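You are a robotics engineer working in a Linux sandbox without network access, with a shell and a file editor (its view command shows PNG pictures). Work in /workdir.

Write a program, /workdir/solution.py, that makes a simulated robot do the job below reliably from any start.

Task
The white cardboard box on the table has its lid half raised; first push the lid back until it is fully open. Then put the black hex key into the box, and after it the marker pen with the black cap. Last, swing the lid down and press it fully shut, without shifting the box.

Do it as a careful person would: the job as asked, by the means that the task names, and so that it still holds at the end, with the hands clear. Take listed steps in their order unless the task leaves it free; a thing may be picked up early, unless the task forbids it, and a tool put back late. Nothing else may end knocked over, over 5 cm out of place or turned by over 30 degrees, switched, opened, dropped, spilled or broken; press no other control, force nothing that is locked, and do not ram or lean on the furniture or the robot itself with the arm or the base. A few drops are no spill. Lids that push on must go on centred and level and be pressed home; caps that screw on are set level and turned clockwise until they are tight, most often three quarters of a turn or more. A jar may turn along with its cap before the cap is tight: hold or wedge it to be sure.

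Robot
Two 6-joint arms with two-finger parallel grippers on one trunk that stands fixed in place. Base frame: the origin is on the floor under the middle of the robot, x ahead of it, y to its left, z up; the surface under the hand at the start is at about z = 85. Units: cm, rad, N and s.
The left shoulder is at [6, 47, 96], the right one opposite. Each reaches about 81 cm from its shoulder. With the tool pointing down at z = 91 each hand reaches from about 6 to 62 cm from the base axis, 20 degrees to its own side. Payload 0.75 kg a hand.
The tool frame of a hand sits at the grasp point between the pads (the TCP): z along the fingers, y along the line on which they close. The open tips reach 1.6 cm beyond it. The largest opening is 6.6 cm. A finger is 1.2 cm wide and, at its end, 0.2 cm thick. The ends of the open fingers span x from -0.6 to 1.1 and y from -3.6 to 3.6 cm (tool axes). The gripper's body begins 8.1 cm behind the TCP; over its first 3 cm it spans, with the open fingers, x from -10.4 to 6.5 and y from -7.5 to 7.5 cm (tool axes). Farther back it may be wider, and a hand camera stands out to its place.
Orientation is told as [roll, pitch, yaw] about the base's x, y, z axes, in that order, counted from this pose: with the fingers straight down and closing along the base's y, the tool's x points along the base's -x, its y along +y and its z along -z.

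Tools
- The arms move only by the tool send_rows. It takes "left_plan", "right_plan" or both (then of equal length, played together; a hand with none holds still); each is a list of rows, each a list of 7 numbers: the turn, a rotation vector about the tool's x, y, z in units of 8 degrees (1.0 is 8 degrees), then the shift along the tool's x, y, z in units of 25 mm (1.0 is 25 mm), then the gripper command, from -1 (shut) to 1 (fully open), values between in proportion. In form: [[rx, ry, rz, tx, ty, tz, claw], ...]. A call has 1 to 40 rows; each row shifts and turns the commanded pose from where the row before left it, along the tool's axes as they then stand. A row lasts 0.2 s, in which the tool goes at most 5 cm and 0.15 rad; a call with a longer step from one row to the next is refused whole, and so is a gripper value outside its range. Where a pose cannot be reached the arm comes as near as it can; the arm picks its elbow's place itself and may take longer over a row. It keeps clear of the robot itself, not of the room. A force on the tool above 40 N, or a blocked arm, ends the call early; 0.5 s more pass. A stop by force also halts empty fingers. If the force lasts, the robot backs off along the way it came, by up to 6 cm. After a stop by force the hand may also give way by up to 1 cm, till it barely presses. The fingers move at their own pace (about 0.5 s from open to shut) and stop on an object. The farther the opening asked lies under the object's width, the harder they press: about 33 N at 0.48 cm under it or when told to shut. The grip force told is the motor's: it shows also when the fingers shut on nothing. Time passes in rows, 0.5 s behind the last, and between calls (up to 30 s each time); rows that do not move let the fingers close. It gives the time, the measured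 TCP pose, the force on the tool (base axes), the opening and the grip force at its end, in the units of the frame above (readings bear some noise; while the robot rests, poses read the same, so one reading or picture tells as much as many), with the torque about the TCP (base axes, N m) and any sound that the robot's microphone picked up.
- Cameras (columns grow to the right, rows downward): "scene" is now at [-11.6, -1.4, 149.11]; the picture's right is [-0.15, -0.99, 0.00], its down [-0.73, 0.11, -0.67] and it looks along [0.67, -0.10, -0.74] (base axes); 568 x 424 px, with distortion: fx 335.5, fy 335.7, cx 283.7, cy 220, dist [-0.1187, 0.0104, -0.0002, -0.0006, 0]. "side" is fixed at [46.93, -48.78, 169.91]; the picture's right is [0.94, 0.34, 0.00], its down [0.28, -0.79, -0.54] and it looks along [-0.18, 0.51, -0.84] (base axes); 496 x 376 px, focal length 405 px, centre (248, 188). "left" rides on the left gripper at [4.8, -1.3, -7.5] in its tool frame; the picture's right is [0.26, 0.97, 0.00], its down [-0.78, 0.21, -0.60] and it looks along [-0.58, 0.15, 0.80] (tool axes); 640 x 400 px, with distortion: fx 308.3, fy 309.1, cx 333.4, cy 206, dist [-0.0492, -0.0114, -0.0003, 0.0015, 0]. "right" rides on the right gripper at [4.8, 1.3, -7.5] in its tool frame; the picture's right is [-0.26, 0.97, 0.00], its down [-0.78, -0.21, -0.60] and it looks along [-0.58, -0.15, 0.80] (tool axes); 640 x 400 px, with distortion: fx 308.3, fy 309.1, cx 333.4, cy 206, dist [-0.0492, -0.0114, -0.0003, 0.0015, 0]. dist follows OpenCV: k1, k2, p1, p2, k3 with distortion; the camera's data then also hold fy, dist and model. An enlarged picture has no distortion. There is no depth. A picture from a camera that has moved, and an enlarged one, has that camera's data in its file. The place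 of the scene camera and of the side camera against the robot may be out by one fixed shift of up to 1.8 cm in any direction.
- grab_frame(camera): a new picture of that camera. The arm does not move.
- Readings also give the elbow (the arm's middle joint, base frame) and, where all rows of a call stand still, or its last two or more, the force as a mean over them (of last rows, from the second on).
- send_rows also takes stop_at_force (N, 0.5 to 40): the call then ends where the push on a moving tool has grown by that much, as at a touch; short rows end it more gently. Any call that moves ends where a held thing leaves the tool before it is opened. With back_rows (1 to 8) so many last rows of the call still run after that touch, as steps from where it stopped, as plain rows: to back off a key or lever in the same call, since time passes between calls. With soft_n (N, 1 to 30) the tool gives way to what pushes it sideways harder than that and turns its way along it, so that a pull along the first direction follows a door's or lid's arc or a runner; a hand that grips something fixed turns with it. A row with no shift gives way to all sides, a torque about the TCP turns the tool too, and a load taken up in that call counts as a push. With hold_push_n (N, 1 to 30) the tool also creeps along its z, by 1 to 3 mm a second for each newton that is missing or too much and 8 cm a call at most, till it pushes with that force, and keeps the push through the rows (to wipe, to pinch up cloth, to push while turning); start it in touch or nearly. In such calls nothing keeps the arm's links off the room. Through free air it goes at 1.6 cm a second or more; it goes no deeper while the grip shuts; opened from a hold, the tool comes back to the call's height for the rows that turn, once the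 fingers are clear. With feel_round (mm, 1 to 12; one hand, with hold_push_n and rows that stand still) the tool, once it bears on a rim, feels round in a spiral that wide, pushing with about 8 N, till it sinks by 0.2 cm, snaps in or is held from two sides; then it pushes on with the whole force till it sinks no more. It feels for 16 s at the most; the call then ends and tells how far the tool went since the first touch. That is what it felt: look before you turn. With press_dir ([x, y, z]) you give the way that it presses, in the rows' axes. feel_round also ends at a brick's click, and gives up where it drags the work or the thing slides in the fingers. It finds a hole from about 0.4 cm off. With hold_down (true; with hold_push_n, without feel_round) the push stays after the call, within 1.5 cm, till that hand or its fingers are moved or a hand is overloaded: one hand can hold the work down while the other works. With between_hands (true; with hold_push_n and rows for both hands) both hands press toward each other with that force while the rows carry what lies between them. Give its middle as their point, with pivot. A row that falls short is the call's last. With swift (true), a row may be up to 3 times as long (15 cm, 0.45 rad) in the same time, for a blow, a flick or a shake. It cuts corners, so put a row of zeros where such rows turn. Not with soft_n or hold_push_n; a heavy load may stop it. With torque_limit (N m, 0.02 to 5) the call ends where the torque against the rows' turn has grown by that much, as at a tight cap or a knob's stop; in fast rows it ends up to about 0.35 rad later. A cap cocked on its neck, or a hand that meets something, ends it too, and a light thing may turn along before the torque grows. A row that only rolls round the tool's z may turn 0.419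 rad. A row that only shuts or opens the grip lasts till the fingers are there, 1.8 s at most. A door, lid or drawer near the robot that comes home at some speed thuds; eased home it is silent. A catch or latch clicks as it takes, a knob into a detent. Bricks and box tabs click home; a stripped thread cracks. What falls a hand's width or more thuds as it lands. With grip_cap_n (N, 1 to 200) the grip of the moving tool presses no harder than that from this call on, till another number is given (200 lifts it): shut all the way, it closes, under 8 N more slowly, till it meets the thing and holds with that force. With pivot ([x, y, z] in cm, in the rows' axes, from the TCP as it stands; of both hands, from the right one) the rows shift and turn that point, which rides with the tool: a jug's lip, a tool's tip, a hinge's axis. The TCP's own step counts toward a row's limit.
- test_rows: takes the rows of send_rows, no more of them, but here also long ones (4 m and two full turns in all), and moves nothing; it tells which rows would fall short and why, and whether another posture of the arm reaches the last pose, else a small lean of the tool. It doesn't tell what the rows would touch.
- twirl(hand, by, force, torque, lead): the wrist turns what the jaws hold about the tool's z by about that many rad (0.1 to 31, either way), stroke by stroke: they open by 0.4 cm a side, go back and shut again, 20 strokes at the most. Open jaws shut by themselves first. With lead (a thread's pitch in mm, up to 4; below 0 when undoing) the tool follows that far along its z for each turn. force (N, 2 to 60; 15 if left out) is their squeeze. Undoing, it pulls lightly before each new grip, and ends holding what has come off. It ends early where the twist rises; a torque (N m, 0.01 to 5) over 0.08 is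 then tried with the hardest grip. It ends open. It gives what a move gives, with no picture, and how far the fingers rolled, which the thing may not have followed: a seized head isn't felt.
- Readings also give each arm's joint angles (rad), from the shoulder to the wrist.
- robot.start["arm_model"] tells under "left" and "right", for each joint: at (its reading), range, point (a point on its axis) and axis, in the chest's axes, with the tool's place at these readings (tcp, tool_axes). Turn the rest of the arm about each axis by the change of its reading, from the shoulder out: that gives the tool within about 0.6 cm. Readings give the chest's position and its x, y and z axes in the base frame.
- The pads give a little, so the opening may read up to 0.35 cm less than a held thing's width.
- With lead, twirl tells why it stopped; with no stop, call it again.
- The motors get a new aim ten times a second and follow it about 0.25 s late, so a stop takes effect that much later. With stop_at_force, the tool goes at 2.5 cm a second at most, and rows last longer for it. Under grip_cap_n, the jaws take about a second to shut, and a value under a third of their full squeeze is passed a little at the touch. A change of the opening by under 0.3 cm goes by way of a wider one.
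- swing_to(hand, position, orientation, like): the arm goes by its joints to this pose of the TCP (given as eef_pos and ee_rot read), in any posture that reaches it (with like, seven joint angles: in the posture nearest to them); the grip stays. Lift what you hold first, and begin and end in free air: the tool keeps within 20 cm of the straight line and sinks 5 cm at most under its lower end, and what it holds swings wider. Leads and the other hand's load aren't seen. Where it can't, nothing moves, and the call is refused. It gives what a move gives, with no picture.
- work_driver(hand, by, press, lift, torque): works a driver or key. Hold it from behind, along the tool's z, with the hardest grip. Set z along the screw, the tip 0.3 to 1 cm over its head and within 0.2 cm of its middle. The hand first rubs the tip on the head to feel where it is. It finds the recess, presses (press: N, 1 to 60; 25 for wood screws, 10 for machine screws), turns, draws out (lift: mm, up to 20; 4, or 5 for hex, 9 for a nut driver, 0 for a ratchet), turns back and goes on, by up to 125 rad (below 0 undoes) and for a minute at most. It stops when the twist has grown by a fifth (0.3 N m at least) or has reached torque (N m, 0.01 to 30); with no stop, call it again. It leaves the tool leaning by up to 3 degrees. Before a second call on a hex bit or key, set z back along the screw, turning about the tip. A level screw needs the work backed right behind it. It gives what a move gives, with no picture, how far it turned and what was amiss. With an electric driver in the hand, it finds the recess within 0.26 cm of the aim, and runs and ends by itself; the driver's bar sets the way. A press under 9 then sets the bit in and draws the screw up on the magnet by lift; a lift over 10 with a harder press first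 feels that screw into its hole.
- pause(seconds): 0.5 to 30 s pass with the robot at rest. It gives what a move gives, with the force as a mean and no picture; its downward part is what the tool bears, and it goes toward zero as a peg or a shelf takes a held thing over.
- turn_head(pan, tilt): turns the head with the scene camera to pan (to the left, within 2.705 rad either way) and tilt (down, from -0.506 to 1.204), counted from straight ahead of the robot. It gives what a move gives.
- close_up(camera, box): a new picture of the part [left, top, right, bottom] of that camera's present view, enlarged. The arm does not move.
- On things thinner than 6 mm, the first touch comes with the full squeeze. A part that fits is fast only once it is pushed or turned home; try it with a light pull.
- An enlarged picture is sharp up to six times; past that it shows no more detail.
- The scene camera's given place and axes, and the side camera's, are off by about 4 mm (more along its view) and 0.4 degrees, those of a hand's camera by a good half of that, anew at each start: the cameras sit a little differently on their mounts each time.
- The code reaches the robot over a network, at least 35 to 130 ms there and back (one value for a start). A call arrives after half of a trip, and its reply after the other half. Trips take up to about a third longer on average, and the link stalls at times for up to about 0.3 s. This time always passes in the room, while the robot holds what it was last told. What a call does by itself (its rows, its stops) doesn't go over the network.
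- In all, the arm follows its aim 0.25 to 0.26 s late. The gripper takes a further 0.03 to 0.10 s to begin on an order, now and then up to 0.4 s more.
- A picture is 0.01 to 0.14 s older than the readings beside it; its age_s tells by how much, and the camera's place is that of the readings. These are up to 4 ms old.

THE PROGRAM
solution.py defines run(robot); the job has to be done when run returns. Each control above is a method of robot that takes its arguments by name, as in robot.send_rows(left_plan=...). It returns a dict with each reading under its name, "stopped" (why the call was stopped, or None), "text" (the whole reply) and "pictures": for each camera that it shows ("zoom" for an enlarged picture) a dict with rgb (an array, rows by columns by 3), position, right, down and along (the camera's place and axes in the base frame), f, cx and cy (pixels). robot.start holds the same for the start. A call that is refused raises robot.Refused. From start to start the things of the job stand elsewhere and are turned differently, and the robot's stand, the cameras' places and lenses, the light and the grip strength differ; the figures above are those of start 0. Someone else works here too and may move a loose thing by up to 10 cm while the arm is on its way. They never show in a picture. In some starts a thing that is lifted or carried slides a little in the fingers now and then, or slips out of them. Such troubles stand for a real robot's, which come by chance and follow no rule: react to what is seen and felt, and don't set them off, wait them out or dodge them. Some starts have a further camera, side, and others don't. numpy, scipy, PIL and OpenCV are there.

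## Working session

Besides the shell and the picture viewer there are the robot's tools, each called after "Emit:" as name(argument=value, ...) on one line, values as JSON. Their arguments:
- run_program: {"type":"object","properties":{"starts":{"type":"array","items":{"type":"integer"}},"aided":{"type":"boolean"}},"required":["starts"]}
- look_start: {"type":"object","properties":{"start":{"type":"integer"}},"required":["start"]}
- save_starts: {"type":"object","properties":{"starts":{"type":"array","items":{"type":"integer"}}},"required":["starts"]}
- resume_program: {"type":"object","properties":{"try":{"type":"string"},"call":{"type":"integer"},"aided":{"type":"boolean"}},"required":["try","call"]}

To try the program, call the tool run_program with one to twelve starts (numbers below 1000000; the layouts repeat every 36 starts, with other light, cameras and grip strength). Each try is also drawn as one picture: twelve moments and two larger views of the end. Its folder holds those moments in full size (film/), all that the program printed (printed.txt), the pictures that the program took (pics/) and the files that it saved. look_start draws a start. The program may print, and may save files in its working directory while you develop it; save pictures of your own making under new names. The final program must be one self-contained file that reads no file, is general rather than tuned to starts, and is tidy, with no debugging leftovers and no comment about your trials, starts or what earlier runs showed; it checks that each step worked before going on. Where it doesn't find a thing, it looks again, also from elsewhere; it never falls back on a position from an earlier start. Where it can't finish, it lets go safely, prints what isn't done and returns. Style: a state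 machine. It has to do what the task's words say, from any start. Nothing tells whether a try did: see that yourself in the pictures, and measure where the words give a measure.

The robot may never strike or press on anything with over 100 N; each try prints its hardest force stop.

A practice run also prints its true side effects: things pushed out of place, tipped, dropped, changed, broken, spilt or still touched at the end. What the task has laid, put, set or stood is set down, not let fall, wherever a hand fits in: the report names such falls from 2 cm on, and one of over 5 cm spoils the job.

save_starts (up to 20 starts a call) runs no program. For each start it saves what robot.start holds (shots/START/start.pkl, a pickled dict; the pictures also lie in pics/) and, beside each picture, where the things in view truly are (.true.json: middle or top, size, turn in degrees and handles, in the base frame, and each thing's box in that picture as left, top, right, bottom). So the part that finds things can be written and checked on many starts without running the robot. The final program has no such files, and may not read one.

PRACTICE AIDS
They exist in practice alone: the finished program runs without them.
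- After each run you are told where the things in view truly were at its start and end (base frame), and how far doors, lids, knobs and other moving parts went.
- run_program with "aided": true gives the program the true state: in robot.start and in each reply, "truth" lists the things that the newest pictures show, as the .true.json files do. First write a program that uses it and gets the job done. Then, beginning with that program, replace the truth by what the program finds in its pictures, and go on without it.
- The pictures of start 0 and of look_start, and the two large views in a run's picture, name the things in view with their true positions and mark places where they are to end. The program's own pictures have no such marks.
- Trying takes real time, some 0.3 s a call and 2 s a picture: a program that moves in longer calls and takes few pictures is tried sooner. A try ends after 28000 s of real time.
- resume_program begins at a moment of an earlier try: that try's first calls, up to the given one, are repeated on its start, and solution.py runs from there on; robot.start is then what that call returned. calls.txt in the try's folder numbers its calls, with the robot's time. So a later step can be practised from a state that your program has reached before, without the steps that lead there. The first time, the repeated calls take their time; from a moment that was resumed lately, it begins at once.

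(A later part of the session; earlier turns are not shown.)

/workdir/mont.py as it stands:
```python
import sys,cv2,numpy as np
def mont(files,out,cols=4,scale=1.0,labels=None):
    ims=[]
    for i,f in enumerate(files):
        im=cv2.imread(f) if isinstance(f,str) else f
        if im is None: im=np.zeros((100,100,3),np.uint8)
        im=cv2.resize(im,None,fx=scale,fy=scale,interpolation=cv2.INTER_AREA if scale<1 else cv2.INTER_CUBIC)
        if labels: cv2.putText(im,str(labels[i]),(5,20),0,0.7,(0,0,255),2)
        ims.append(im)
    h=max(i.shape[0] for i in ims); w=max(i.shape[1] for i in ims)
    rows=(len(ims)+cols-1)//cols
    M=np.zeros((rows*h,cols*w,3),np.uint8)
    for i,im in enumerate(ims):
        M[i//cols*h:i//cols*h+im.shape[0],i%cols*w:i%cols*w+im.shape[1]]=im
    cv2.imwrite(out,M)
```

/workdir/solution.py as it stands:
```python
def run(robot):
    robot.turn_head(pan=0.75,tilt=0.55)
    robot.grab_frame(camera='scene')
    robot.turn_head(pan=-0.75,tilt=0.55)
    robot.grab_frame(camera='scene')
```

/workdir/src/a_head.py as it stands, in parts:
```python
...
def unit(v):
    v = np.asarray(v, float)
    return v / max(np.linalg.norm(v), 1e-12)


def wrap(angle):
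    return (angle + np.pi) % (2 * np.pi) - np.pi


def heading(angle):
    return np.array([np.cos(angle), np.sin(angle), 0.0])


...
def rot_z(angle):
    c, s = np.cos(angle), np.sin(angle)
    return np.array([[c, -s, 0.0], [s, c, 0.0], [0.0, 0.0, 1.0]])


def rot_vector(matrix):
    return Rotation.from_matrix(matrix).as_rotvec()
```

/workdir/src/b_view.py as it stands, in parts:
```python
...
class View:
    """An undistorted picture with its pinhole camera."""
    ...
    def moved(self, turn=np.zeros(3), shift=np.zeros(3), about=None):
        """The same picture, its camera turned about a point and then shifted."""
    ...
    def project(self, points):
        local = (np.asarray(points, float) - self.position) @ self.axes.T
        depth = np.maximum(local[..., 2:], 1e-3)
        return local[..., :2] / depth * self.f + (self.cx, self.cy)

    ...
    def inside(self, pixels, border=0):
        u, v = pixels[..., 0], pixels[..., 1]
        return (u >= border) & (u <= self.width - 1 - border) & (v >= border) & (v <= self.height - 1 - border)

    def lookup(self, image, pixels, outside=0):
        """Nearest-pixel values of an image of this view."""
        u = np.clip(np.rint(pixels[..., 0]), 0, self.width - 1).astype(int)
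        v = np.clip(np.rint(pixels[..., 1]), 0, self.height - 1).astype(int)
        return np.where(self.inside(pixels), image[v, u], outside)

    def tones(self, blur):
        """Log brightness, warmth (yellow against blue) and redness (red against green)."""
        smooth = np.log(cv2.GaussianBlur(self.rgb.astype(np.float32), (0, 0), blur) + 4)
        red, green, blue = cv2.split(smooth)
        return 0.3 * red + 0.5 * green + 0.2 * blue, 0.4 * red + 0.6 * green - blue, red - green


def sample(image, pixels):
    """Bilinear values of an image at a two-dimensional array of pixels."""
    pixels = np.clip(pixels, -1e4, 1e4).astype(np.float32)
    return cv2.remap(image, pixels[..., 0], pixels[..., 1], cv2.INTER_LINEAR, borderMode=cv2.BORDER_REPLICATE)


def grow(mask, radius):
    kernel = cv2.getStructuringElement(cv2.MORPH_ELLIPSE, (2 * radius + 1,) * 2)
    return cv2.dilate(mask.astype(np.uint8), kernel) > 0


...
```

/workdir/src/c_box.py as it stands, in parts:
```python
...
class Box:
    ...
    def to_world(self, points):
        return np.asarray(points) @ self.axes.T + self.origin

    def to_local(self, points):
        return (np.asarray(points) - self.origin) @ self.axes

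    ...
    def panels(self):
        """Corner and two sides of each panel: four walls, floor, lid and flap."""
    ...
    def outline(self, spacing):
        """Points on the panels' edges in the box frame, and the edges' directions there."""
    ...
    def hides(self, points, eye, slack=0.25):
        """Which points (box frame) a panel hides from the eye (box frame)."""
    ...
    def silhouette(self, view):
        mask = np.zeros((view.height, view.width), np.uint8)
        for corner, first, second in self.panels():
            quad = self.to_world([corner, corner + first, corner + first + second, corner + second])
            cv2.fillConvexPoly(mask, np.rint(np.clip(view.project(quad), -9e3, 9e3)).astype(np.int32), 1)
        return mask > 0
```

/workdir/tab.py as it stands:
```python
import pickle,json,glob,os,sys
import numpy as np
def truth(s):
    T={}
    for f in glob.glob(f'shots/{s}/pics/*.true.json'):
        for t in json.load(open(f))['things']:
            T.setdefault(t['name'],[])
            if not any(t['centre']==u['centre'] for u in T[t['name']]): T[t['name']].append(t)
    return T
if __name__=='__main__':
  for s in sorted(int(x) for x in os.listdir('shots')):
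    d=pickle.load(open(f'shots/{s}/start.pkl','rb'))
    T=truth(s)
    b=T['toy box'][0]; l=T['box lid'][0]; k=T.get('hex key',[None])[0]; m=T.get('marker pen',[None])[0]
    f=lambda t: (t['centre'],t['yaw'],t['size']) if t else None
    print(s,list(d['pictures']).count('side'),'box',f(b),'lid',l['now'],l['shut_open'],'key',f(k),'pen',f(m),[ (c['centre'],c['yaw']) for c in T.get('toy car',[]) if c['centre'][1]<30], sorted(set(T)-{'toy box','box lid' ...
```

View /workdir/v/a.png

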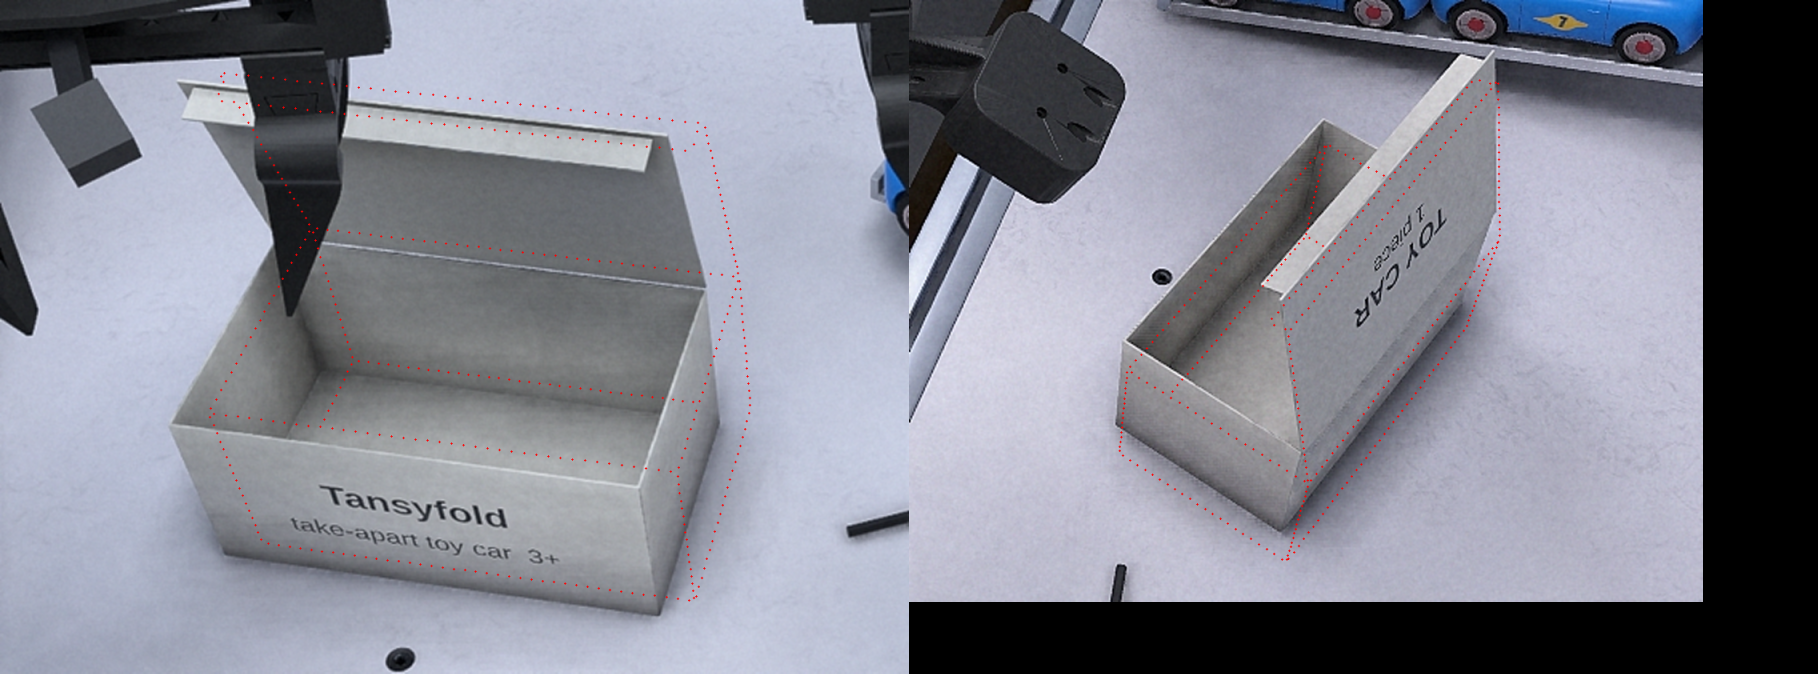

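```bash
cd /workdir; cat > src/d_fit.py <<'E'
class Evidence:
    """What a picture says about the box: its edges, and where the warm grey of card shows."""

    BINS = 8

    def __init__(self, view, expected=None):
        self.view = view
        self.light, self.warm, redness = view.tones(0.8)
        light, warm, redness = view.tones(2.0)
        clipped = grow(cv2.blur(view.rgb.max(axis=2), (3, 3)) >= 250, 1)
        bright = np.percentile(light[view.valid], 90)
        self.blind = grow(self.light < bright - 1.15, 3) | grow(~view.valid, 2)
        plain = ~self.blind & ~clipped & (light > bright - 0.6)
        plain &= np.abs(redness - np.median(redness[plain] if plain.any() else redness)) < 0.08
        around = plain if expected is None else plain & ~grow(expected.silhouette(view), 12)
        around = around if around.sum() > 500 else plain
        cool = np.percentile(warm[around], 45) if around.any() else 0.0
        neutral = np.abs(redness - np.median(redness[around] if around.any() else redness)) < 0.1
        card = np.clip((warm - cool - 0.025) / 0.04, 0, 1) * np.clip((cool + 0.3 - warm) / 0.05, 0, 1)
        self.card = np.where(self.blind, 0.4, np.where(clipped, 0.1, card * neutral)).astype(np.float32)
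        self.warm = cv2.GaussianBlur(self.warm, (0, 0), 1.0)
        self._edges = {}

    @staticmethod
    def strength(light_slope, warm_slope):
        slope = np.sqrt(light_slope ** 2 + (1.5 * warm_slope) ** 2)
        return slope ** 2 / (slope ** 2 + 0.018 ** 2)

    def edges(self, spread):
        """Edge strength for each direction of the normal, spread over some pixels."""
        if spread not in self._edges:
            slopes = [cv2.Sobel(image, cv2.CV_32F, *order, scale=0.125)
                      for image in (self.light, self.warm) for order in ((1, 0), (0, 1))]
            maps = []
            for angle in np.arange(self.BINS) * np.pi / self.BINS:
                c, s = np.cos(angle), np.sin(angle)
                across = self.strength(c * slopes[0] + s * slopes[1], c * slopes[2] + s * slopes[3])
                aligned = (c * slopes[0] + s * slopes[1]) ** 2 / (slopes[0] ** 2 + slopes[1] ** 2 + 1e-9)
                edge = cv2.GaussianBlur(np.where(self.blind, 0, across * aligned ** 3).astype(np.float32), (0, 0), 0.8)
                edge = cv2.dilate(edge, cv2.getStructuringElement(cv2.MORPH_ELLIPSE, (2 * spread + 1,) * 2))
                maps.append(np.where(self.blind, 0.3, cv2.GaussianBlur(edge, (0, 0), 0.6 * spread)))
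            self._edges[spread] = np.array(maps, np.float32)
        return self._edges[spread]

    def template(self, box, view, spacing):
        """Box-frame points to test a pose with: on visible edges, on the card and just off it."""
        points, directions = box.outline(spacing)
        seen = ~box.hides(points, box.to_local(view.position))
        grid = np.array(list(itertools.product((0.12, 0.37, 0.63, 0.88), (0.2, 0.8))))
        on_card = np.vstack([corner + grid @ (first, second) for corner, first, second in box.panels()[:6]])
        eye = box.to_local(view.position)
        side = np.cross(directions, points - eye)[seen]
        side /= np.linalg.norm(side, axis=1, keepdims=True)
        off_card = np.vstack([points[seen] + 1.2 * side, points[seen] - 1.2 * side])
        off_card = off_card[box.hides(2 * off_card - eye, eye) == 0]
        return points[seen], directions[seen], on_card, off_card

    def score(self, template, to_pixels, spread):
        """Rates many poses at once; to_pixels maps box-frame points to (pose, point, 2) pixels."""
        points, directions, on_card, off_card = template
        view, edges = self.view, self.edges(spread)
        pixels = to_pixels(points)
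        along = to_pixels(points + 0.3 * directions) - pixels
        bins = np.rint(np.arctan2(along[..., 0], -along[..., 1]) * self.BINS / np.pi).astype(int) % self.BINS
        u = np.clip(np.rint(pixels[..., 0]), 0, view.width - 1).astype(int)
        v = np.clip(np.rint(pixels[..., 1]), 0, view.height - 1).astype(int)
        edge = np.where(view.inside(pixels), edges[bins, v, u], 0.3).mean(axis=1)
        on = view.lookup(self.card, to_pixels(on_card), 0.4).mean(axis=1)
        off = view.lookup(self.card, to_pixels(off_card), 0.4).mean(axis=1) if len(off_card) else 0.4
        return edge + 0.5 * (on - off)


class Fit:
    """A box and a camera correction that explain a picture.

    The ten numbers are changes of the box's x, y, yaw and lid, then the camera's turn and shift.
    """

    def __init__(self, evidence, box, sigma, about=None):
        self.evidence, self.prior, self.sigma = evidence, box, np.maximum(np.array(sigma, float), 1e-5)
        self.about = evidence.view.position if about is None else about
        self.change = np.zeros(10)
        self.quality, self.seen, self.spread = 0.0, 0.0, self.sigma

    def at(self, change):
        box = Box(*(self.prior.origin[:2] + change[:2]), self.prior.yaw + change[2], self.prior.lid + change[3])
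        return box, self.evidence.view.moved(change[4:7], change[7:], self.about)

    @property
    def box(self):
        return self.at(self.change)[0]

    @property
    def view(self):
        return self.at(self.change)[1]

    def _pixels(self, changes, points, lid):
        """Pixels of box-frame points (made for this lid angle) under each of many changes."""
        view = self.evidence.view
        local = np.broadcast_to(points, (len(changes),) + points.shape).copy()
        on_lid = points[:, 2] > Box.HEIGHT + 0.2
        swing = Rotation.from_rotvec(np.outer(self.prior.lid + changes[:, 3] - lid, (-1, 0, 0))).as_matrix()
        local[:, on_lid] = (points[on_lid] - Box.HINGE) @ swing.transpose(0, 2, 1) + Box.HINGE
        yaw = Rotation.from_rotvec(np.outer(self.prior.yaw + changes[:, 2], UP)).as_matrix()
        origin = self.prior.origin + changes[:, :3] * (1, 1, 0) - changes[:, 7:] - self.about
        back = Rotation.from_rotvec(changes[:, 4:7]).as_matrix()
        return view.project((local @ yaw.transpose(0, 2, 1) + origin[:, None]) @ back + self.about)

    def search(self, rng, spreads=(7, 7, 4, 4, 2, 2), count=1500):
        """Cross-entropy search over the prior."""
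        mean, cover = self.change, np.diag(self.sigma ** 2)
        for step, spread in enumerate(spreads):
            box, view = self.at(mean)
            template = self.evidence.template(box, view, 2.0)
            changes = rng.multivariate_normal(mean, cover, count * (4 if step == 0 else 1))
            score = self.evidence.score(template, lambda points: self._pixels(changes, points, box.lid), spread)
            score -= 0.004 * ((changes / self.sigma) ** 2).sum(axis=1)
            best = changes[np.argsort(-score)[:50]]
            mean, cover = best[:20].mean(axis=0), 1.5 * np.cov(best.T) + np.diag((0.02 * self.sigma) ** 2)
        self.change = mean
        return self

    def _profiles(self, reach):
        """Visible edge points with their normals and the edge strength along those."""
        box, view = self.at(self.change)
        points, directions = box.outline(0.6)
        pixels = view.project(box.to_world(points))
        along = view.project(box.to_world(points + 0.3 * directions)) - pixels
        length = np.linalg.norm(along, axis=1)
        visible = ~box.hides(points, box.to_local(view.position))
        keep = visible & (length > 0.3) & (view.lookup(self.evidence.blind, pixels, True) == 0)
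        self.seen = keep.sum() / max(visible.sum(), 1)
        points, pixels, along = points[keep], pixels[keep], along[keep] / length[keep, None]
        if len(points) < 20:
            return None
        normals = along[:, ::-1] * (-1, 1)
        steps = np.arange(-reach - 0.5, reach + 0.75, 0.5)
        lines = pixels[:, None] + steps[None, :, None] * normals[:, None]
        light, warm = (sum(sample(image, lines + k * along[:, None]) for k in (-3, -1.5, 0, 1.5, 3)) / 5
                       for image in (self.evidence.light, self.evidence.warm))
        light, warm = light[:, 2:] - light[:, :-2], warm[:, 2:] - warm[:, :-2]
        slope = np.hypot(light, 1.5 * warm)
        peak = np.zeros_like(slope, bool)
        peak[:, 1:-1] = (slope[:, 1:-1] >= slope[:, :-2]) & (slope[:, 1:-1] > slope[:, 2:])
        peak &= view.lookup(self.evidence.blind, lines[:, 1:-1], True) == 0
        return points, pixels, normals, steps[1:-1], self.evidence.strength(light, warm) * peak

    def refine(self, widths=(5, 4, 3, 2.5, 2, 1.5, 1.5, 1.2)):
        """Pulls the model's edges onto the picture's."""
        for width in widths:
            found = self._profiles(int(3 * width))
            if found is None:
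                self.quality = 0.0
                return self
            points, pixels, normals, steps, strength = found
            pull = strength * np.exp(-0.5 * (steps / width) ** 2)
            weight, miss = pull.max(axis=1), steps[pull.argmax(axis=1)]
            nudged = self._pixels(self.change + 1e-4 * np.eye(10), points, self.box.lid)
            slopes = np.einsum("kni,ni->nk", nudged - pixels, normals) / 1e-4
            normal = slopes.T @ (weight[:, None] * slopes) / 4 + np.diag(self.sigma ** -2)
            self.change = self.change + np.linalg.solve(normal, slopes.T @ (weight * miss) / 4 - self.change / self.sigma ** 2)
        self.quality = weight.mean()
        self.spread = np.sqrt(np.diag(np.linalg.inv(normal)))
        return self

    def rating(self):
        box, view = self.at(self.change)
        template = self.evidence.template(box, view, 1.0)
        coarse = self.evidence.score(template, lambda points: view.project(box.to_world(points))[None], 1)[0]
        return self.quality + coarse - 0.004 * ((self.change / self.sigma) ** 2).sum()


def scan_for_box(evidence, lids):
    """The likeliest poses of the box anywhere on the table, best first."""
    view, found = evidence.view, []
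    xs, ys = np.meshgrid(np.arange(18, 80, 1.5), np.arange(-60, 60, 1.5))
    cells = np.c_[xs.ravel(), ys.ravel(), np.full(xs.size, TABLE)]
    probes = np.array(list(itertools.product((-3, 3), (-3, 3), (2, 7))))
    card = view.lookup(evidence.card, view.project(cells[:, None] + probes)).mean(axis=1)
    cells = cells[card > min(0.55, 0.8 * card.max())]
    blocks = np.floor(cells[:, :2] / 15).astype(int)
    for block in np.unique(blocks, axis=0):
        places = cells[(blocks == block).all(axis=1)]
        for lid, yaw in itertools.product(lids, np.radians(np.arange(0, 360, 8))):
            box = Box(*places.mean(axis=0)[:2], yaw, lid)
            score = evidence.score(evidence.template(box, view, 2.5),
                                   lambda points: view.project(points @ box.axes.T + places[:, None]), 3)
            found.append((score.max(), Box(*places[score.argmax(), :2], yaw, lid)))
    kept = []
    for _, box in sorted(found, key=lambda item: -item[0]):
        if all(np.linalg.norm(box.origin - other.origin) > 4 or abs(wrap(box.yaw - other.yaw)) > 0.3
               or box.lid != other.lid for other in kept):
            kept.append(box)
    return kept[:5]
E
cat > dev.py <<'E'
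import json,cv2,numpy as np,glob,pickle,time,os,sys
for _f in sorted(glob.glob('/workdir/src/*.py')): exec(compile(open(_f).read(),_f,'exec'))
from mont import *
from tab import truth
np.set_printoptions(precision=2,suppress=True,linewidth=180)
def load(f):
    p=json.load(open(f.replace('.png','.json'))); p['rgb']=cv2.imread(f)[...,::-1]; return p
def start(s): return pickle.load(open(f'/workdir/shots/{s}/start.pkl','rb'))
def true_box(s):
    T=truth(s if os.path.exists(f'shots/{s}') else s%36); b=T['toy box'][0]
    return Box(*b['centre'][:2],np.radians(b['yaw']),np.radians(74.9))
def draw(v,b,k=1,crop=False):
    im=cv2.resize(v.rgb[...,::-1],None,fx=k,fy=k,interpolation=cv2.INTER_CUBIC)
    P,D=b.outline(0.7); h=b.hides(P,b.to_local(v.position)); px=v.project(b.to_world(P[~h]))*k+(k-1)/2
    for p in px: cv2.circle(im,tuple(np.rint(np.clip(p,-9e3,9e3)).astype(int)),1,(0,0,255),-1)
    if crop:
        c=px.mean(0).astype(int); im=im[max(0,c[1]-crop):c[1]+crop,max(0,c[0]-crop):c[0]+crop]
    return im
E
cat > t3.py <<'E'
from dev import *
rng=np.random.default_rng(0); ims=[]; d=np.radians
for s in range(40):
    t=time.time(); v=View(start(s)['pictures']['scene']); ev=Evidence(v)
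    c=scan_for_box(ev,[Box.HALF_RAISED])
    fits=[Fit(ev,b,[1.5,1.5,d(6),d(5),d(.3),d(.3),d(.3),0,0,.8]).search(rng,(3,2,1),400).refine((3,2,1.5,1.2,1,1)) for b in c]
    r=[f.rating() for f in fits]; f=fits[np.argmax(r)]; tb=true_box(s)
    print(s,f.box.origin[:2]-tb.origin[:2],'yaw %.1f lid %.1f dz %.1f q %.2f seen %.2f'%(np.degrees(wrap(f.box.yaw-tb.yaw)),np.degrees(f.box.lid),f.change[9],f.quality,f.seen),np.array(r),'%.1fs'%(time.time()-t))
E
python3 t3.py
```

```text
0 [-0.13  1.58] yaw 0.1 lid 76.0 dz -0.1 q 0.72 seen 0.90 [1.8  1.34 1.79 1.23 1.33] 1.1s
1 [1.  0.9] yaw 0.2 lid 74.3 dz -0.3 q 0.75 seen 1.00 [1.88 1.43 1.81 1.18 1.52] 1.2s
2 [0.68 1.29] yaw -2.5 lid 74.7 dz 0.2 q 0.65 seen 0.88 [1.65 1.45 1.34 1.02 1.13] 1.7s
3 [0.72 0.24] yaw -0.8 lid 75.3 dz 0.4 q 0.71 seen 0.95 [1.75 1.41 1.09 0.8  1.35] 1.0s
4 [ 0.52 -0.48] yaw 1.0 lid 73.5 dz 0.4 q 0.81 seen 0.90 [1.61 1.25 1.57 1.07 1.02] 2.4s
5 [-0.42  0.01] yaw -0.2 lid 75.6 dz -0.2 q 0.75 seen 0.90 [1.8  1.23 0.99 1.74 1.17] 1.2s
6 [1.48 1.39] yaw -0.1 lid 72.8 dz 0.7 q 0.83 seen 0.89 [1.85 1.47 1.4  1.89 1.48] 1.2s
7 [ 1.45 -1.54] yaw -0.4 lid 74.8 dz 0.6 q 0.68 seen 0.93 [1.68 1.45 1.03 1.62 0.97] 1.1s
8 [-0.76  1.18] yaw 0.3 lid 75.8 dz 0.6 q 0.67 seen 1.00 [1.8  0.93 1.13 1.23 1.75] 1.2s
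9 [ 1.46 -0.83] yaw 0.8 lid 73.0 dz 0.4 q 0.77 seen 0.95 [1.83 1.46 1.77 0.98 1.75] 1.2s
10 [0.48 1.06] yaw 0.0 lid 74.8 dz -0.0 q 0.71 seen 0.78 [1.65 1.3  1.58 1.06 1.56] 1.4s
11 [-0.08 -0.79] yaw -0.4 lid 75.4 dz 0.1 q 0.77 seen 1.00 [1.92 1.31 1.86 1.85 0.83] 1.2s
12 [0.58 0.18] yaw 0.3 lid 76.0 dz 0.7 q 0.70 seen 1.00 [1.8  1.72 1.16 1.74 0.89] 1.3s
13 [0.24 0.08] yaw 0.6 lid 74.2 dz -0.2 q 0.70 seen 1.00 [1.83 1.46 1.76 1.04 1.43] 0.9s
14 [1.52 0.67] yaw -0.0 lid 75.2 dz -0.2 q 0.74 seen 0.95 [1.79 1.77 1.37 1.73 1.7 ] 1.1s
15 [-0.47 -0.51] yaw -0.9 lid 73.1 dz 0.5 q 0.79 seen 1.00 [1.79 1.36 1.72 0.82 1.72] 1.1s
16 [1.48 0.27] yaw -0.5 lid 74.6 dz 0.2 q 0.73 seen 0.96 [1.78 1.51 1.38 1.72 1.68] 1.1s
17 [0.45 0.88] yaw -0.8 lid 73.8 dz 0.5 q 0.72 seen 1.00 [1.77 1.39 1.71 1.09 0.97] 1.0s
18 [ 1.16 -1.32] yaw -0.1 lid 73.8 dz -0.0 q 0.76 seen 0.99 [1.86 1.58 1.35 1.8  1.12] 1.2s
19 [-0.51  0.44] yaw -0.2 lid 74.1 dz 0.0 q 0.75 seen 1.00 [1.69 1.41 1.62 1.35 1.05] 1.2s
20 [ 0.4  -0.38] yaw 0.4 lid 74.9 dz -0.4 q 0.74 seen 0.87 [1.8  1.53 1.76 1.51 1.33] 1.2s
21 [ 1.36 -0.36] yaw 0.4 lid 74.4 dz -0.0 q 0.75 seen 0.92 [1.73 1.45 1.69 1.68 0.99] 1.2s
22 [1.38 0.9 ] yaw 0.2 lid 72.9 dz 0.7 q 0.77 seen 0.85 [1.68 1.43 1.24 1.56 0.97] 1.4s
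23 [-0.05  0.89] yaw 0.5 lid 73.6 dz -0.4 q 0.72 seen 1.00 [1.8  1.47 1.63 1.43 1.55] 1.0s
24 [ 1.11 -0.35] yaw 0.5 lid 74.4 dz -0.3 q 0.69 seen 0.99 [1.79 1.42 1.52 1.31 1.38] 1.0s
25 [ 1.02 -0.24] yaw 0.7 lid 73.6 dz -0.1 q 0.72 seen 0.95 [1.59 1.19 0.9  1.06 0.85] 2.4s
26 [ 0.   -0.67] yaw 0.6 lid 73.6 dz 0.3 q 0.78 seen 1.00 [1.81 1.15 1.77 0.91 1.09] 1.2s
27 [-0.22  1.08] yaw 0.1 lid 74.3 dz 0.0 q 0.71 seen 0.89 [1.74 1.7  1.66 1.12 1.68] 1.1s
28 [0.59 0.97] yaw 0.5 lid 74.4 dz 0.5 q 0.69 seen 0.93 [1.71 1.28 1.64 1.66 1.53] 1.1s
29 [ 0.73 -0.76] yaw 0.2 lid 74.4 dz 0.4 q 0.70 seen 0.99 [1.7  1.34 1.62 1.3  0.96] 1.2s
30 [-0.28 -0.81] yaw -0.3 lid 73.1 dz 0.0 q 0.78 seen 0.93 [1.9  1.41 1.2  1.33 1.11] 1.1s
31 [-1.31 -0.8 ] yaw 1.4 lid 75.5 dz 0.0 q 0.68 seen 1.00 [1.7  0.93 1.61 1.02 1.63] 1.1s
32 [ 1.75 -0.37] yaw -0.4 lid 72.7 dz 0.1 q 0.81 seen 0.96 [1.86 1.47 1.31 1.81 1.11] 1.3s
33 [ 0.24 -0.47] yaw -0.3 lid 73.3 dz 0.2 q 0.81 seen 1.00 [1.88 1.03 1.24 1.8  1.02] 1.4s
34 [-0.76  0.19] yaw 0.2 lid 74.1 dz 0.0 q 0.73 seen 1.00 [1.83 1.53 1.79 1.48 1.05] 0.9s
35 [-1.44  0.29] yaw 0.1 lid 74.8 dz -0.6 q 0.65 seen 1.00 [1.65 1.59 0.97 1.   1.36] 1.2s
36 [ 0.63 -0.97] yaw 0.2 lid 76.6 dz -0.1 q 0.64 seen 0.82 [1.65 1.33 1.57 1.15 1.18] 1.3s
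37 [-1.21 -0.4 ] yaw -0.1 lid 73.6 dz -0.1 q 0.69 seen 1.00 [1.83 1.36 1.63 1.74 0.99] 1.0s
38 [-0.38  0.33] yaw -0.2 lid 73.6 dz -0.2 q 0.76 seen 0.94 [1.84 1.45 1.32 1.03 1.11] 1.1s
39 [1.83 0.2 ] yaw -0.5 lid 75.5 dz 0.0 q 0.72 seen 0.96 [1.82 1.71 0.84 1.07 1.75] 0.9s
```

```bash
cd /workdir; cat > src/e_kin.py <<'E'
# ---------------------------------------------------------------- the arms

POINTING_DOWN = np.diag([-1.0, 1.0, -1.0])


class Pose:
    """A tool pose: the TCP, a yaw about the vertical, then a lean (the fingers' sideways angle in x and y)."""

    def __init__(self, position, yaw, lean=(0.0, 0.0)):
        self.position, self.yaw, self.lean = np.array(position, float), float(yaw), np.array(lean[:2], float)
        self.axes = rot([self.lean[1], -self.lean[0], 0.0]) @ rot_z(yaw) @ POINTING_DOWN

    @classmethod
    def from_axes(cls, position, axes, near_yaw=0.0):
        fingers = axes[:, 2]
        lean = unit(fingers[:2]) * np.arccos(np.clip(-fingers[2], -1, 1))
        upright = rot([-lean[1], lean[0], 0.0]) @ axes @ POINTING_DOWN
        return cls(position, near_yaw + wrap(np.arctan2(upright[1, 0], upright[0, 0]) - near_yaw), lean)

    def shifted(self, shift):
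        return Pose(self.position + shift, self.yaw, self.lean)

    def placing(self, tool_point, target):
        """This orientation, with a point of the tool on a target."""
        return Pose(target - self.axes @ tool_point, self.yaw, self.lean)

    def toward(self, other, share):
        return Pose(self.position + share * (other.position - self.position),
                    self.yaw + share * (other.yaw - self.yaw), self.lean + share * (other.lean - self.lean))

    def to_world(self, points):
        return np.asarray(points) @ self.axes.T + self.position

    def to_local(self, points):
        return (np.asarray(points) - self.position) @ self.axes

    def steps_to(self, other, shift, turn):
        """Poses on the way to another, the last being that one."""
        angle = np.hypot(other.yaw - self.yaw, np.linalg.norm(other.lean - self.lean))
        count = max(1, int(np.ceil(max(np.linalg.norm(other.position - self.position) / shift, angle / turn))))
        return [self.toward(other, (k + 1) / count) for k in range(count)]


class Reach:
    """Which tool poses an arm can take, elbow up and well inside its joint ranges."""

    def __init__(self, model, chest):
        points = np.array(model["point"]) + chest
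        self.shoulder = points[1]
        self.upper = np.linalg.norm(points[3] - points[1])
        self.fore = np.linalg.norm(points[5] - points[3])
        self.hand = np.linalg.norm(np.array(model["tcp"]) + chest - points[5])
        self.range = np.array(model["range"])

    def bearing(self, position):
        return np.arctan2(*(np.asarray(position) - self.shoulder)[1::-1])

    def slack(self, positions, axes):
        """Room left before the nearest limit, in cm of reach or tenths of a radian; negative is beyond it."""
        fingers = axes[..., 2]
        wrist = positions - self.hand * fingers - self.shoulder
        out, distance = np.hypot(wrist[..., 0], wrist[..., 1]), np.linalg.norm(wrist, axis=-1)
        bearing = np.arctan2(wrist[..., 1], wrist[..., 0])
        cosine = (self.fore ** 2 + distance ** 2 - self.upper ** 2) / (2 * self.fore * distance)
        slope = np.arctan2(out, wrist[..., 2]) + np.arccos(np.clip(cosine, -1, 1))
        fore = np.stack([np.sin(slope) * np.cos(bearing), np.sin(slope) * np.sin(bearing), np.cos(slope)], -1)
        side = np.stack([-np.sin(bearing), np.cos(bearing), 0 * bearing], -1)
        bend = np.arccos(np.clip((fore * fingers).sum(-1), -1, 1))
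        wrist_axis = np.cross(fore, fingers)
        fore_roll = np.arctan2((np.cross(side, wrist_axis) * fore).sum(-1), (side * wrist_axis).sum(-1))
        tool_roll = np.arctan2((wrist_axis * axes[..., 0]).sum(-1), (wrist_axis * axes[..., 1]).sum(-1))
        limits = [self.upper + self.fore - 1.0 - distance, out - 12.0, 10 * (self.range[5, 1] - 0.05 - bend),
                  10 * (bend - 0.3), 10 * (1.3 - np.abs(fore_roll)), 10 * (self.range[6, 1] - 0.15 - np.abs(tool_roll))]
        return np.min(limits, axis=0)

    def allows(self, pose, margin=0.0):
        return abs(pose.yaw - self.bearing(pose.position)) < np.pi and self.slack(pose.position, pose.axes) >= margin

    def leaned_out(self, pose, margin=0.5):
        """The pose, leaned away from the shoulder no more than it takes to be reached."""
        outward = heading(self.bearing(pose.position))[:2]
        for extra in np.arange(0, 1.3, 0.03):
            leaned = Pose(pose.position, pose.yaw, pose.lean + extra * outward)
            if self.allows(leaned, margin):
                return leaned
        return None
E
cat > exp_base.py <<'E'
import pickle
class Arm:
    def __init__(self, robot, name):
        self.robot, self.name = robot, name
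        self.reach = Reach(robot.start['arm_model'][name], np.array(robot.start['chest position']))
        self.update(robot.start); self.cmd=self.pose; self.claw=1.0
    def update(self, r):
        self.r=r
        p=np.array(r[self.name+'_eef_pos']); R=Rotation.from_euler('xyz', r[self.name+'_ee_rot']).as_matrix()@POINTING_DOWN
        self.pose=Pose.from_axes(p,R,self.reach.bearing(p))
    def go(self, poses, shift=3.0, turn=0.13, claw=None, hold=0, **kw):
        if claw is not None: self.claw=claw
        seq=[]; last=self.cmd
        for p in poses: seq+=last.steps_to(p,shift,turn); last=p
        seq+=[last]*hold
        while seq:
            rows=[]
            for p in seq[:40]:
                rows.append([*map(float,rot_vector(self.cmd.axes.T@p.axes)/np.radians(8)),*map(float,self.cmd.to_local(p.position)/2.5),self.claw]); self.cmd=p
            seq=seq[40:]
            r=self.robot.send_rows(**{self.name+'_plan':rows},**kw); self.update(r)
            if r['stopped']: print('STOP',r['stopped'], r['text']); self.cmd=self.pose; break
        return r
    def err(self):
        return self.pose.position-self.cmd.position, np.degrees(rot_vector(self.pose.axes@self.cmd.axes.T))
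np.set_printoptions(precision=2,suppress=True,linewidth=180)
def tbox(truth):
    T={t['name']:t for t in truth}; b=T['toy box']
    return Box(*b['centre'][:2],np.radians(b['yaw']),np.radians(T['box lid']['now'] if 'box lid' in T else 0))
E
cat > exp1.py <<'E'
def run(robot):
    A={h:Arm(robot,h) for h in HANDS}; box=tbox(robot.start['truth']); log=[]
    rng=np.random.default_rng(1)
    for h in HANDS:
        a=A[h]; a.go([Pose(a.reach.shoulder+(22,0,20),0)])
    for h in HANDS:
        a=A[h]; n=0
        while n<14:
            p=Pose(box.origin+(rng.uniform(-16,4),rng.uniform(-10,10),rng.uniform(25,31)),0,rng.normal(0,.12,2))
            p=Pose(p.position,a.reach.bearing(p.position)+rng.uniform(-1.8,1.8),p.lean)
            p=a.reach.leaned_out(p)
            if p is None or np.linalg.norm(p.lean)>0.7: continue
            cam=p.to_world([4.8,0,-7.5]); look=p.axes@[-.45,0,.89]
            if unit(box.origin+(0,0,7)-cam)@look<0.95: continue
            n+=1
            r=a.go([p]); g=robot.grab_frame(camera=h)
            print(h,p.position,p.lean,round(p.yaw,2),*a.err(),r[h+'_contact_force'])
            log.append(dict(hand=h,cmd=(a.cmd.position,a.cmd.axes),r={k:v for k,v in r.items() if k!='pictures'},pic=g['pictures'][h],truth=g['truth']))
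        a.go([Pose(a.reach.shoulder+(22,0,20),0)])
    pickle.dump(dict(log=log,truth=robot.start['truth'],model=robot.start['arm_model']),open('log.pkl','wb'))
E
cat src/[a-e]_*.py exp_base.py exp1.py > solution.py
```

```text
(no output)
```

Emit:
run_program(starts=[0,36], aided=true)

```text
start 0: the program ran to its end; ended at 85 s after 60 calls; force stops 0; side effects: none; picture: runs/005_start0/film.png
truly, at the start (base frame, cm): box lid middle [47.6, 6.4, 99.7], turned to 74.9 degrees (shut 0.0, open 150.0); hex key middle [40.9, -12.8, 85.2], turned -81.0 degrees; toy box middle [43.9, 7.6, 89.3], turned -108.0 degrees; marker pen middle [36.3, -25.8, 85.9], turned -60.0 degrees; car roof middle [38.2, 36.1, 93.3], turned -90.0 degrees; front left wheel middle [32.3, 32.5, 87.8], turned to 0.1 degrees (shut 0.0, open 360.0); front right wheel middle [47.9, -22.7, 89.7], turned to 0.0 degrees (shut 0.0, open 360.0); car roof middle [54.7, -19.4, 94.1], turned -35.0 degrees; rear left wheel middle [42.2, 32.4, 89.4], turned to 0.1 degrees (shut 0.0, open 360.0); toy car middle [36.9, 36.1, 90.4], turned -90.0 degrees; rear right wheel middle [53.6, -14.5, 89.7], turned to 0.0 degrees (shut 0.0, open 360.0); toy car middle [53.7, -20.8, 91.5], turned -35.0 degrees; front left wheel middle [48.5, 32.5, 90.5], turned to 0.3 degrees (shut 0.0, open 360.0); front left wheel middle [53.9, -26.9, 89.7], turned to 0.0 degrees (shut 0.0, open 360.0); car roof middle [54.3, 36.1, 95.9], turned -90.0 degrees; toy car middle [53.0, 36.1, 93.0], turned -90.0 degrees
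truly, at the end (base frame, cm): box lid middle [47.6, 6.4, 99.7], turned to 74.9 degrees (shut 0.0, open 150.0); hex key middle [40.9, -12.8, 85.2], turned -81.0 degrees; toy box middle [43.9, 7.6, 89.3], turned -108.0 degrees; marker pen middle [36.3, -25.8, 85.9], turned -60.0 degrees; car roof middle [35.4, 49.9, 93.3], turned -91.0 degrees; car roof middle [38.2, 36.1, 93.3], turned -90.0 degrees; toy car middle [34.1, 49.9, 90.4], turned -91.0 degrees; front left wheel middle [29.4, 46.3, 87.8], turned to 0.1 degrees (shut 0.0, open 360.0); rear left wheel middle [39.3, 46.2, 89.4], turned to 0.1 degrees (shut 0.0, open 360.0); toy car middle [36.9, 36.1, 90.4], turned -90.0 degrees; car roof middle [51.5, 49.7, 95.9], turned -91.0 degrees; front left wheel middle [45.6, 46.1, 90.5], turned to 0.3 degrees (shut 0.0, open 360.0); front left wheel middle [32.3, 32.5, 87.8], turned to 0.1 degrees (shut 0.0, open 360.0); toy car middle [50.2, 49.7, 93.0], turned -91.0 degrees; rear left wheel middle [42.2, 32.4, 89.4], turned to 0.1 degrees (shut 0.0, open 360.0); car roof middle [54.3, 36.1, 95.9], turned -90.0 degrees
truly, parts that move: box lid turns from 0 (shut) to 150 (open) degrees: 74.9 at the start, 74.9 to 74.9 on the way, 74.9 at the end; front left wheel turns from 0 (shut) to 360 (open) degrees: 0.1 at the start, 0.1 to 0.1 on the way, 0.1 at the end; front right wheel turns from 0 (shut) to 360 (open) degrees: 0 at the start, 0 to 0 on the way, 0 at the end; rear left wheel turns from 0 (shut) to 360 (open) degrees: 0.1 at the start, 0.1 to 0.1 on the way, 0.1 at the end; rear right wheel turns from 0 (shut) to 360 (open) degrees: 0 at the start, 0 to 0 on the way, 0 at the end; front left wheel turns from 0 (shut) to 360 (open) degrees: 0.3 at the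 start, 0.3 to 0.3 on the way, 0.3 at the end; front left wheel turns from 0 (shut) to 360 (open) degrees: 0 at the start, 0 to 0 on the way, 0 at the end; front left wheel turns from 0 (shut) to 360 (open) degrees: 0.1 at the start, 0.1 to 0.1 on the way, 0.1 at the end
0.16 [ 0.08 -0.37 -0.71] [0.95 0.62 0.34] [13.5, -17.1, 12.1]
left [ 44.44  15.31 113.96] [ 0.23 -0.09] -1.73 [-0.35  0.19  0.13] [-0.56  0.35  0.16] [-19.8, 15.6, -17.8]
left [ 39.63  14.39 114.36] [-0.04 -0.18] -1.25 [-0.03  0.24  0.31] [-0.38 -0.1  -0.35] [-20.8, 18.1, -20.3]
left [ 32.54  14.42 112.34] [-0.26 -0.  ] -0.19 [ 0.58 -0.3  -1.06] [ 0.35  0.7  -0.2 ] [20.2, -19.4, 11.4]
left [ 38.33   3.78 112.37] [ 0.3  -0.21] 0.83 [-0.23  0.34  0.38] [-0.09  0.55 -0.2 ] [-14.9, 22.3, -15.1]
left [ 35.66  13.43 113.63] [0.22 0.24] -0.48 [ 0.41 -0.56 -1.07] [0.46 0.74 0.1 ] [16.6, -25.1, 13.6]
left [ 33.65  13.26 111.51] [-0.08  0.13] -0.74 [ 0.3  -0.3  -0.39] [ 0.35 -0.12  0.06] [10.5, -13.6, 8.5]
left [ 44.8   16.38 110.14] [ 0.04 -0.07] -2.13 [-0.19  0.21  0.3 ] [-0.14  0.01  0.11] [-10.8, 7.5, -4.9]
left [ 40.91   9.73 110.2 ] [ 0.1  -0.11] -2.06 [-0.13  0.15  0.17] [ 0.03  0.42 -0.36] [-18.2, 20.2, -14.4]
left [ 44.05  13.34 115.49] [ 0.22 -0.25] -1.93 [ 0.3  -0.39 -1.4 ] [ 0.92  1.35 -0.5 ] [14.2, -12.6, 8.7]
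right [ 28.38  -1.09 115.79] [0.17 0.3 ] 0.58 [-0.07 -0.28  0.01] [ 0.12  0.02 -0.24] [-9.9, -19.7, -16.1]
right [ 29.27  -0.8  111.63] [0.05 0.24] 0.27 [-0.14  0.01  0.41] [ 0.32 -0.62  0.47] [-8.2, -14.2, -8.3]
right [ 40.18  -1.63 110.55] [0.29 0.28] 1.74 [-0.36 -0.07  0.3 ] [-0.06  0.45 -0.1 ] [-15.5, -20.4, -11.3]
right [ 34.15   4.82 113.32] [0.25 0.53] -0.14 [ 0.44  0.39 -1.81] [-1.8   0.72 -0.09] [6.7, 10.8, 0.8]
right [ 35.08  -0.66 112.22] [0.03 0.41] 0.36 [ 0.08  0.34 -1.27] [-1.18  0.91 -0.13] [-5.1, -6.7, -10.3]
right [ 42.47   0.21 111.96] [0.35 0.45] 2.69 [-0.28  0.06  0.49] [ 0.48  0.31 -0.19] [3.3, 3.8, 7.7]
right [ 35.02   1.88 111.05] [0.23 0.36] -0.52 [ 0.23  0.08 -0.41] [-0.4   0.03  0.14] [8.8, 12.7, 10.4]
right [ 35.58   2.33 110.21] [0.27 0.34] 0.05 [ 0.02 -0.08  0.33] [ 0.23  0.15 -0.45] [-9.7, -18.4, -10.6]
right [ 33.6    2.16 114.63] [0.07 0.54] -0.21 [ 0.14  0.5  -1.69] [-1.7   0.66  0.26] [15.6, 24.6, 13.4]
right [ 29.57   3.9  114.32] [0.15 0.48] -0.5 [ 0.29  0.45 -1.8 ] [-1.58  0.78  0.06] [1.4, 1.6, -5.8]
right [ 28.37  -2.21 111.96] [-0.05  0.2 ] 0.7 [-0.04  0.08 -0.12] [-0.37  0.02 -0.47] [-10.5, -16.3, -13.5]
right [ 30.65   6.85 115.04] [0.16 0.63] -0.3 [ 0.01 -0.07  0.25] [-0.07  0.04  0.04] [4.6, 5.5, 7.6]
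right [ 32.93   1.88 115.59] [0.36 0.39] -0.51 [ 0.38  0.53 -1.38] [-0.91  0.68  0.1 ] [9.5, 16.9, 8.5]
right [ 33.05  -0.   110.2 ] [0.17 0.25] 1.26 [-0.08  0.02  0.42] [ 0.37 -0.4  -0.17] [2.7, 6.2, 8.0]

start 36: the program ran to its end; ended at 83 s after 60 calls; force stops 0; side effects: none; picture: runs/005_start36/film.png
truly, at the start (base frame, cm): box lid middle [47.6, 6.4, 99.7], turned to 74.9 degrees (shut 0.0, open 150.0); hex key middle [40.9, -12.8, 85.2], turned -81.0 degrees; toy box middle [43.9, 7.6, 89.3], turned -108.0 degrees; marker pen middle [36.3, -25.8, 85.9], turned -60.0 degrees; car roof middle [38.2, 36.1, 93.3], turned -90.0 degrees; front left wheel middle [32.3, 32.5, 87.8], turned to 0.1 degrees (shut 0.0, open 360.0); front right wheel middle [47.9, -22.7, 89.7], turned to 0.0 degrees (shut 0.0, open 360.0); rear left wheel middle [42.2, 32.4, 89.4], turned to 0.1 degrees (shut 0.0, open 360.0); toy car middle [36.9, 36.1, 90.4], turned -90.0 degrees; car roof middle [54.7, -19.4, 94.1], turned -35.0 degrees; rear right wheel middle [53.6, -14.5, 89.7], turned to 0.0 degrees (shut 0.0, open 360.0); toy car middle [53.7, -20.8, 91.5], turned -35.0 degrees; front left wheel middle [48.5, 32.5, 90.5], turned to 0.3 degrees (shut 0.0, open 360.0); front left wheel middle [53.9, -26.9, 89.7], turned to 0.0 degrees (shut 0.0, open 360.0); car roof middle [54.3, 36.1, 95.9], turned -90.0 degrees; toy car middle [53.0, 36.1, 93.0], turned -90.0 degrees
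truly, at the end (base frame, cm): box lid middle [47.6, 6.4, 99.7], turned to 74.9 degrees (shut 0.0, open 150.0); hex key middle [40.9, -12.8, 85.2], turned -81.0 degrees; toy box middle [43.9, 7.6, 89.3], turned -108.0 degrees; marker pen middle [36.3, -25.8, 85.9], turned -60.0 degrees; car roof middle [35.4, 49.9, 93.3], turned -91.0 degrees; car roof middle [38.2, 36.1, 93.3], turned -90.0 degrees; toy car middle [34.1, 49.9, 90.4], turned -91.0 degrees; front left wheel middle [29.4, 46.3, 87.8], turned to 0.1 degrees (shut 0.0, open 360.0); rear left wheel middle [39.3, 46.2, 89.4], turned to 0.1 degrees (shut 0.0, open 360.0); toy car middle [36.9, 36.1, 90.4], turned -90.0 degrees; car roof middle [51.5, 49.7, 95.9], turned -91.0 degrees; front left wheel middle [45.6, 46.1, 90.5], turned to 0.3 degrees (shut 0.0, open 360.0); front left wheel middle [32.3, 32.5, 87.8], turned to 0.1 degrees (shut 0.0, open 360.0); toy car middle [50.2, 49.7, 93.0], turned -91.0 degrees; rear left wheel middle [42.2, 32.4, 89.4], turned to 0.1 degrees (shut 0.0, open 360.0); car roof middle [54.3, 36.1, 95.9], turned -90.0 degrees
truly, parts that move: box lid turns from 0 (shut) to 150 (open) degrees: 74.9 at the start, 74.9 to 74.9 on the way, 74.9 at the end; front left wheel turns from 0 (shut) to 360 (open) degrees: 0.1 at the start, 0.1 to 0.1 on the way, 0.1 at the end; front right wheel turns from 0 (shut) to 360 (open) degrees: 0 at the start, 0 to 0 on the way, 0 at the end; rear left wheel turns from 0 (shut) to 360 (open) degrees: 0.1 at the start, 0.1 to 0.1 on the way, 0.1 at the end; rear right wheel turns from 0 (shut) to 360 (open) degrees: 0 at the start, 0 to 0 on the way, 0 at the end; front left wheel turns from 0 (shut) to 360 (open) degrees: 0.3 at the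 start, 0.3 to 0.3 on the way, 0.3 at the end; front left wheel turns from 0 (shut) to 360 (open) degrees: 0 at the start, 0 to 0 on the way, 0 at the end; front left wheel turns from 0 (shut) to 360 (open) degrees: 0.1 at the start, 0.1 to 0.1 on the way, 0.1 at the end
6  13.99 114.1 ] [ 0.04 -0.1 ] 0.16 [ 0.22 -0.26 -0.78] [0.86 0.79 0.19] [13.9, -18.4, 13.2]
left [ 44.44  15.31 113.96] [ 0.23 -0.09] -1.73 [-0.3   0.11 -0.03] [-0.1   0.28  0.06] [-21.1, 16.7, -17.3]
left [ 39.63  14.39 114.36] [-0.04 -0.18] -1.25 [0.06 0.12 0.13] [-0.45 -0.07 -0.11] [-5.3, 3.9, -2.8]
left [ 32.54  14.42 112.34] [-0.26 -0.  ] -0.19 [ 0.61 -0.23 -1.11] [ 0.62  0.88 -0.19] [20.1, -20.2, 11.4]
left [ 38.33   3.78 112.37] [ 0.3  -0.21] 0.83 [-0.11  0.4   0.38] [-0.17  0.63 -0.24] [-8.1, 13.9, -7.1]
left [ 35.66  13.43 113.63] [0.22 0.24] -0.48 [ 0.33 -0.54 -1.27] [0.63 0.7  0.18] [16.9, -22.6, 13.3]
left [ 33.65  13.26 111.51] [-0.08  0.13] -0.74 [ 0.24 -0.33 -0.6 ] [ 0.42  0.04 -0.08] [12.5, -15.2, 10.9]
left [ 44.8   16.38 110.14] [ 0.04 -0.07] -2.13 [-0.24  0.27  0.09] [-0.04  0.28  0.11] [-15.2, 11.1, -7.9]
left [ 40.91   9.73 110.2 ] [ 0.1  -0.11] -2.06 [0.02 0.06 0.05] [-0.02  0.58 -0.35] [6.8, -6.2, 9.1]
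left [ 44.05  13.34 115.49] [ 0.22 -0.25] -1.94 [ 0.33 -0.25 -1.89] [ 1.63  2.04 -0.44] [9.7, -9.6, 2.5]
right [ 28.38  -1.09 115.79] [0.17 0.3 ] 0.58 [-0.06 -0.35  0.14] [ 0.09  0.07 -0.48] [-8.2, -19.3, -16.2]
right [ 29.27  -0.8  111.63] [0.05 0.24] 0.27 [-0.18 -0.06  0.44] [ 0.32 -0.62  0.35] [-6.4, -9.6, -4.5]
right [ 40.18  -1.63 110.55] [0.29 0.28] 1.74 [-0.29  0.02  0.34] [0.39 0.25 0.01] [-4.7, -6.1, -1.9]
right [ 34.15   4.82 113.32] [0.25 0.53] -0.14 [ 0.48  0.34 -1.74] [-1.67  0.81  0.16] [15.9, 27.3, 13.5]
right [ 35.08  -0.66 112.22] [0.03 0.41] 0.36 [ 0.2   0.24 -1.08] [-0.79  0.8  -0.3 ] [0.1, 0.6, -4.1]
right [ 42.47   0.21 111.96] [0.35 0.45] 2.69 [-0.29  0.02  0.18] [0.2  0.4  0.12] [-0.7, 0.3, 2.8]
right [ 35.02   1.88 111.05] [0.23 0.36] -0.52 [ 0.14  0.07 -0.62] [-0.49  0.22  0.14] [3.3, 4.6, 1.1]
right [ 35.58   2.33 110.21] [0.27 0.34] 0.05 [-0.05 -0.21  0.44] [ 0.23  0.09 -0.4 ] [-9.2, -19.4, -10.9]
right [ 33.6    2.16 114.63] [0.07 0.54] -0.21 [ 0.22  0.34 -1.88] [-2.06  0.91  0.17] [0.9, 2.2, -7.3]
right [ 29.57   3.9  114.32] [0.15 0.48] -0.5 [ 0.29  0.24 -1.5 ] [-1.45  0.9   0.28] [3.3, 3.6, -3.5]
right [ 28.37  -2.21 111.96] [-0.05  0.2 ] 0.7 [-0.04  0.1   0.13] [ 0.27 -0.13 -0.33] [-5.3, -7.2, -3.9]
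right [ 30.65   6.85 115.04] [0.16 0.63] -0.3 [ 0.   -0.24  0.05] [-0.38  0.01  0.1 ] [1.0, 2.2, 3.4]
right [ 32.93   1.88 115.59] [0.36 0.39] -0.51 [ 0.34  0.46 -1.67] [-1.17  0.91  0.06] [11.2, 20.2, 8.4]
right [ 33.05  -0.   110.2 ] [0.17 0.25] 1.26 [-0.11 -0.04  0.57] [ 0.67 -0.21 -0.2 ] [1.3, 4.4, 6.3]
```

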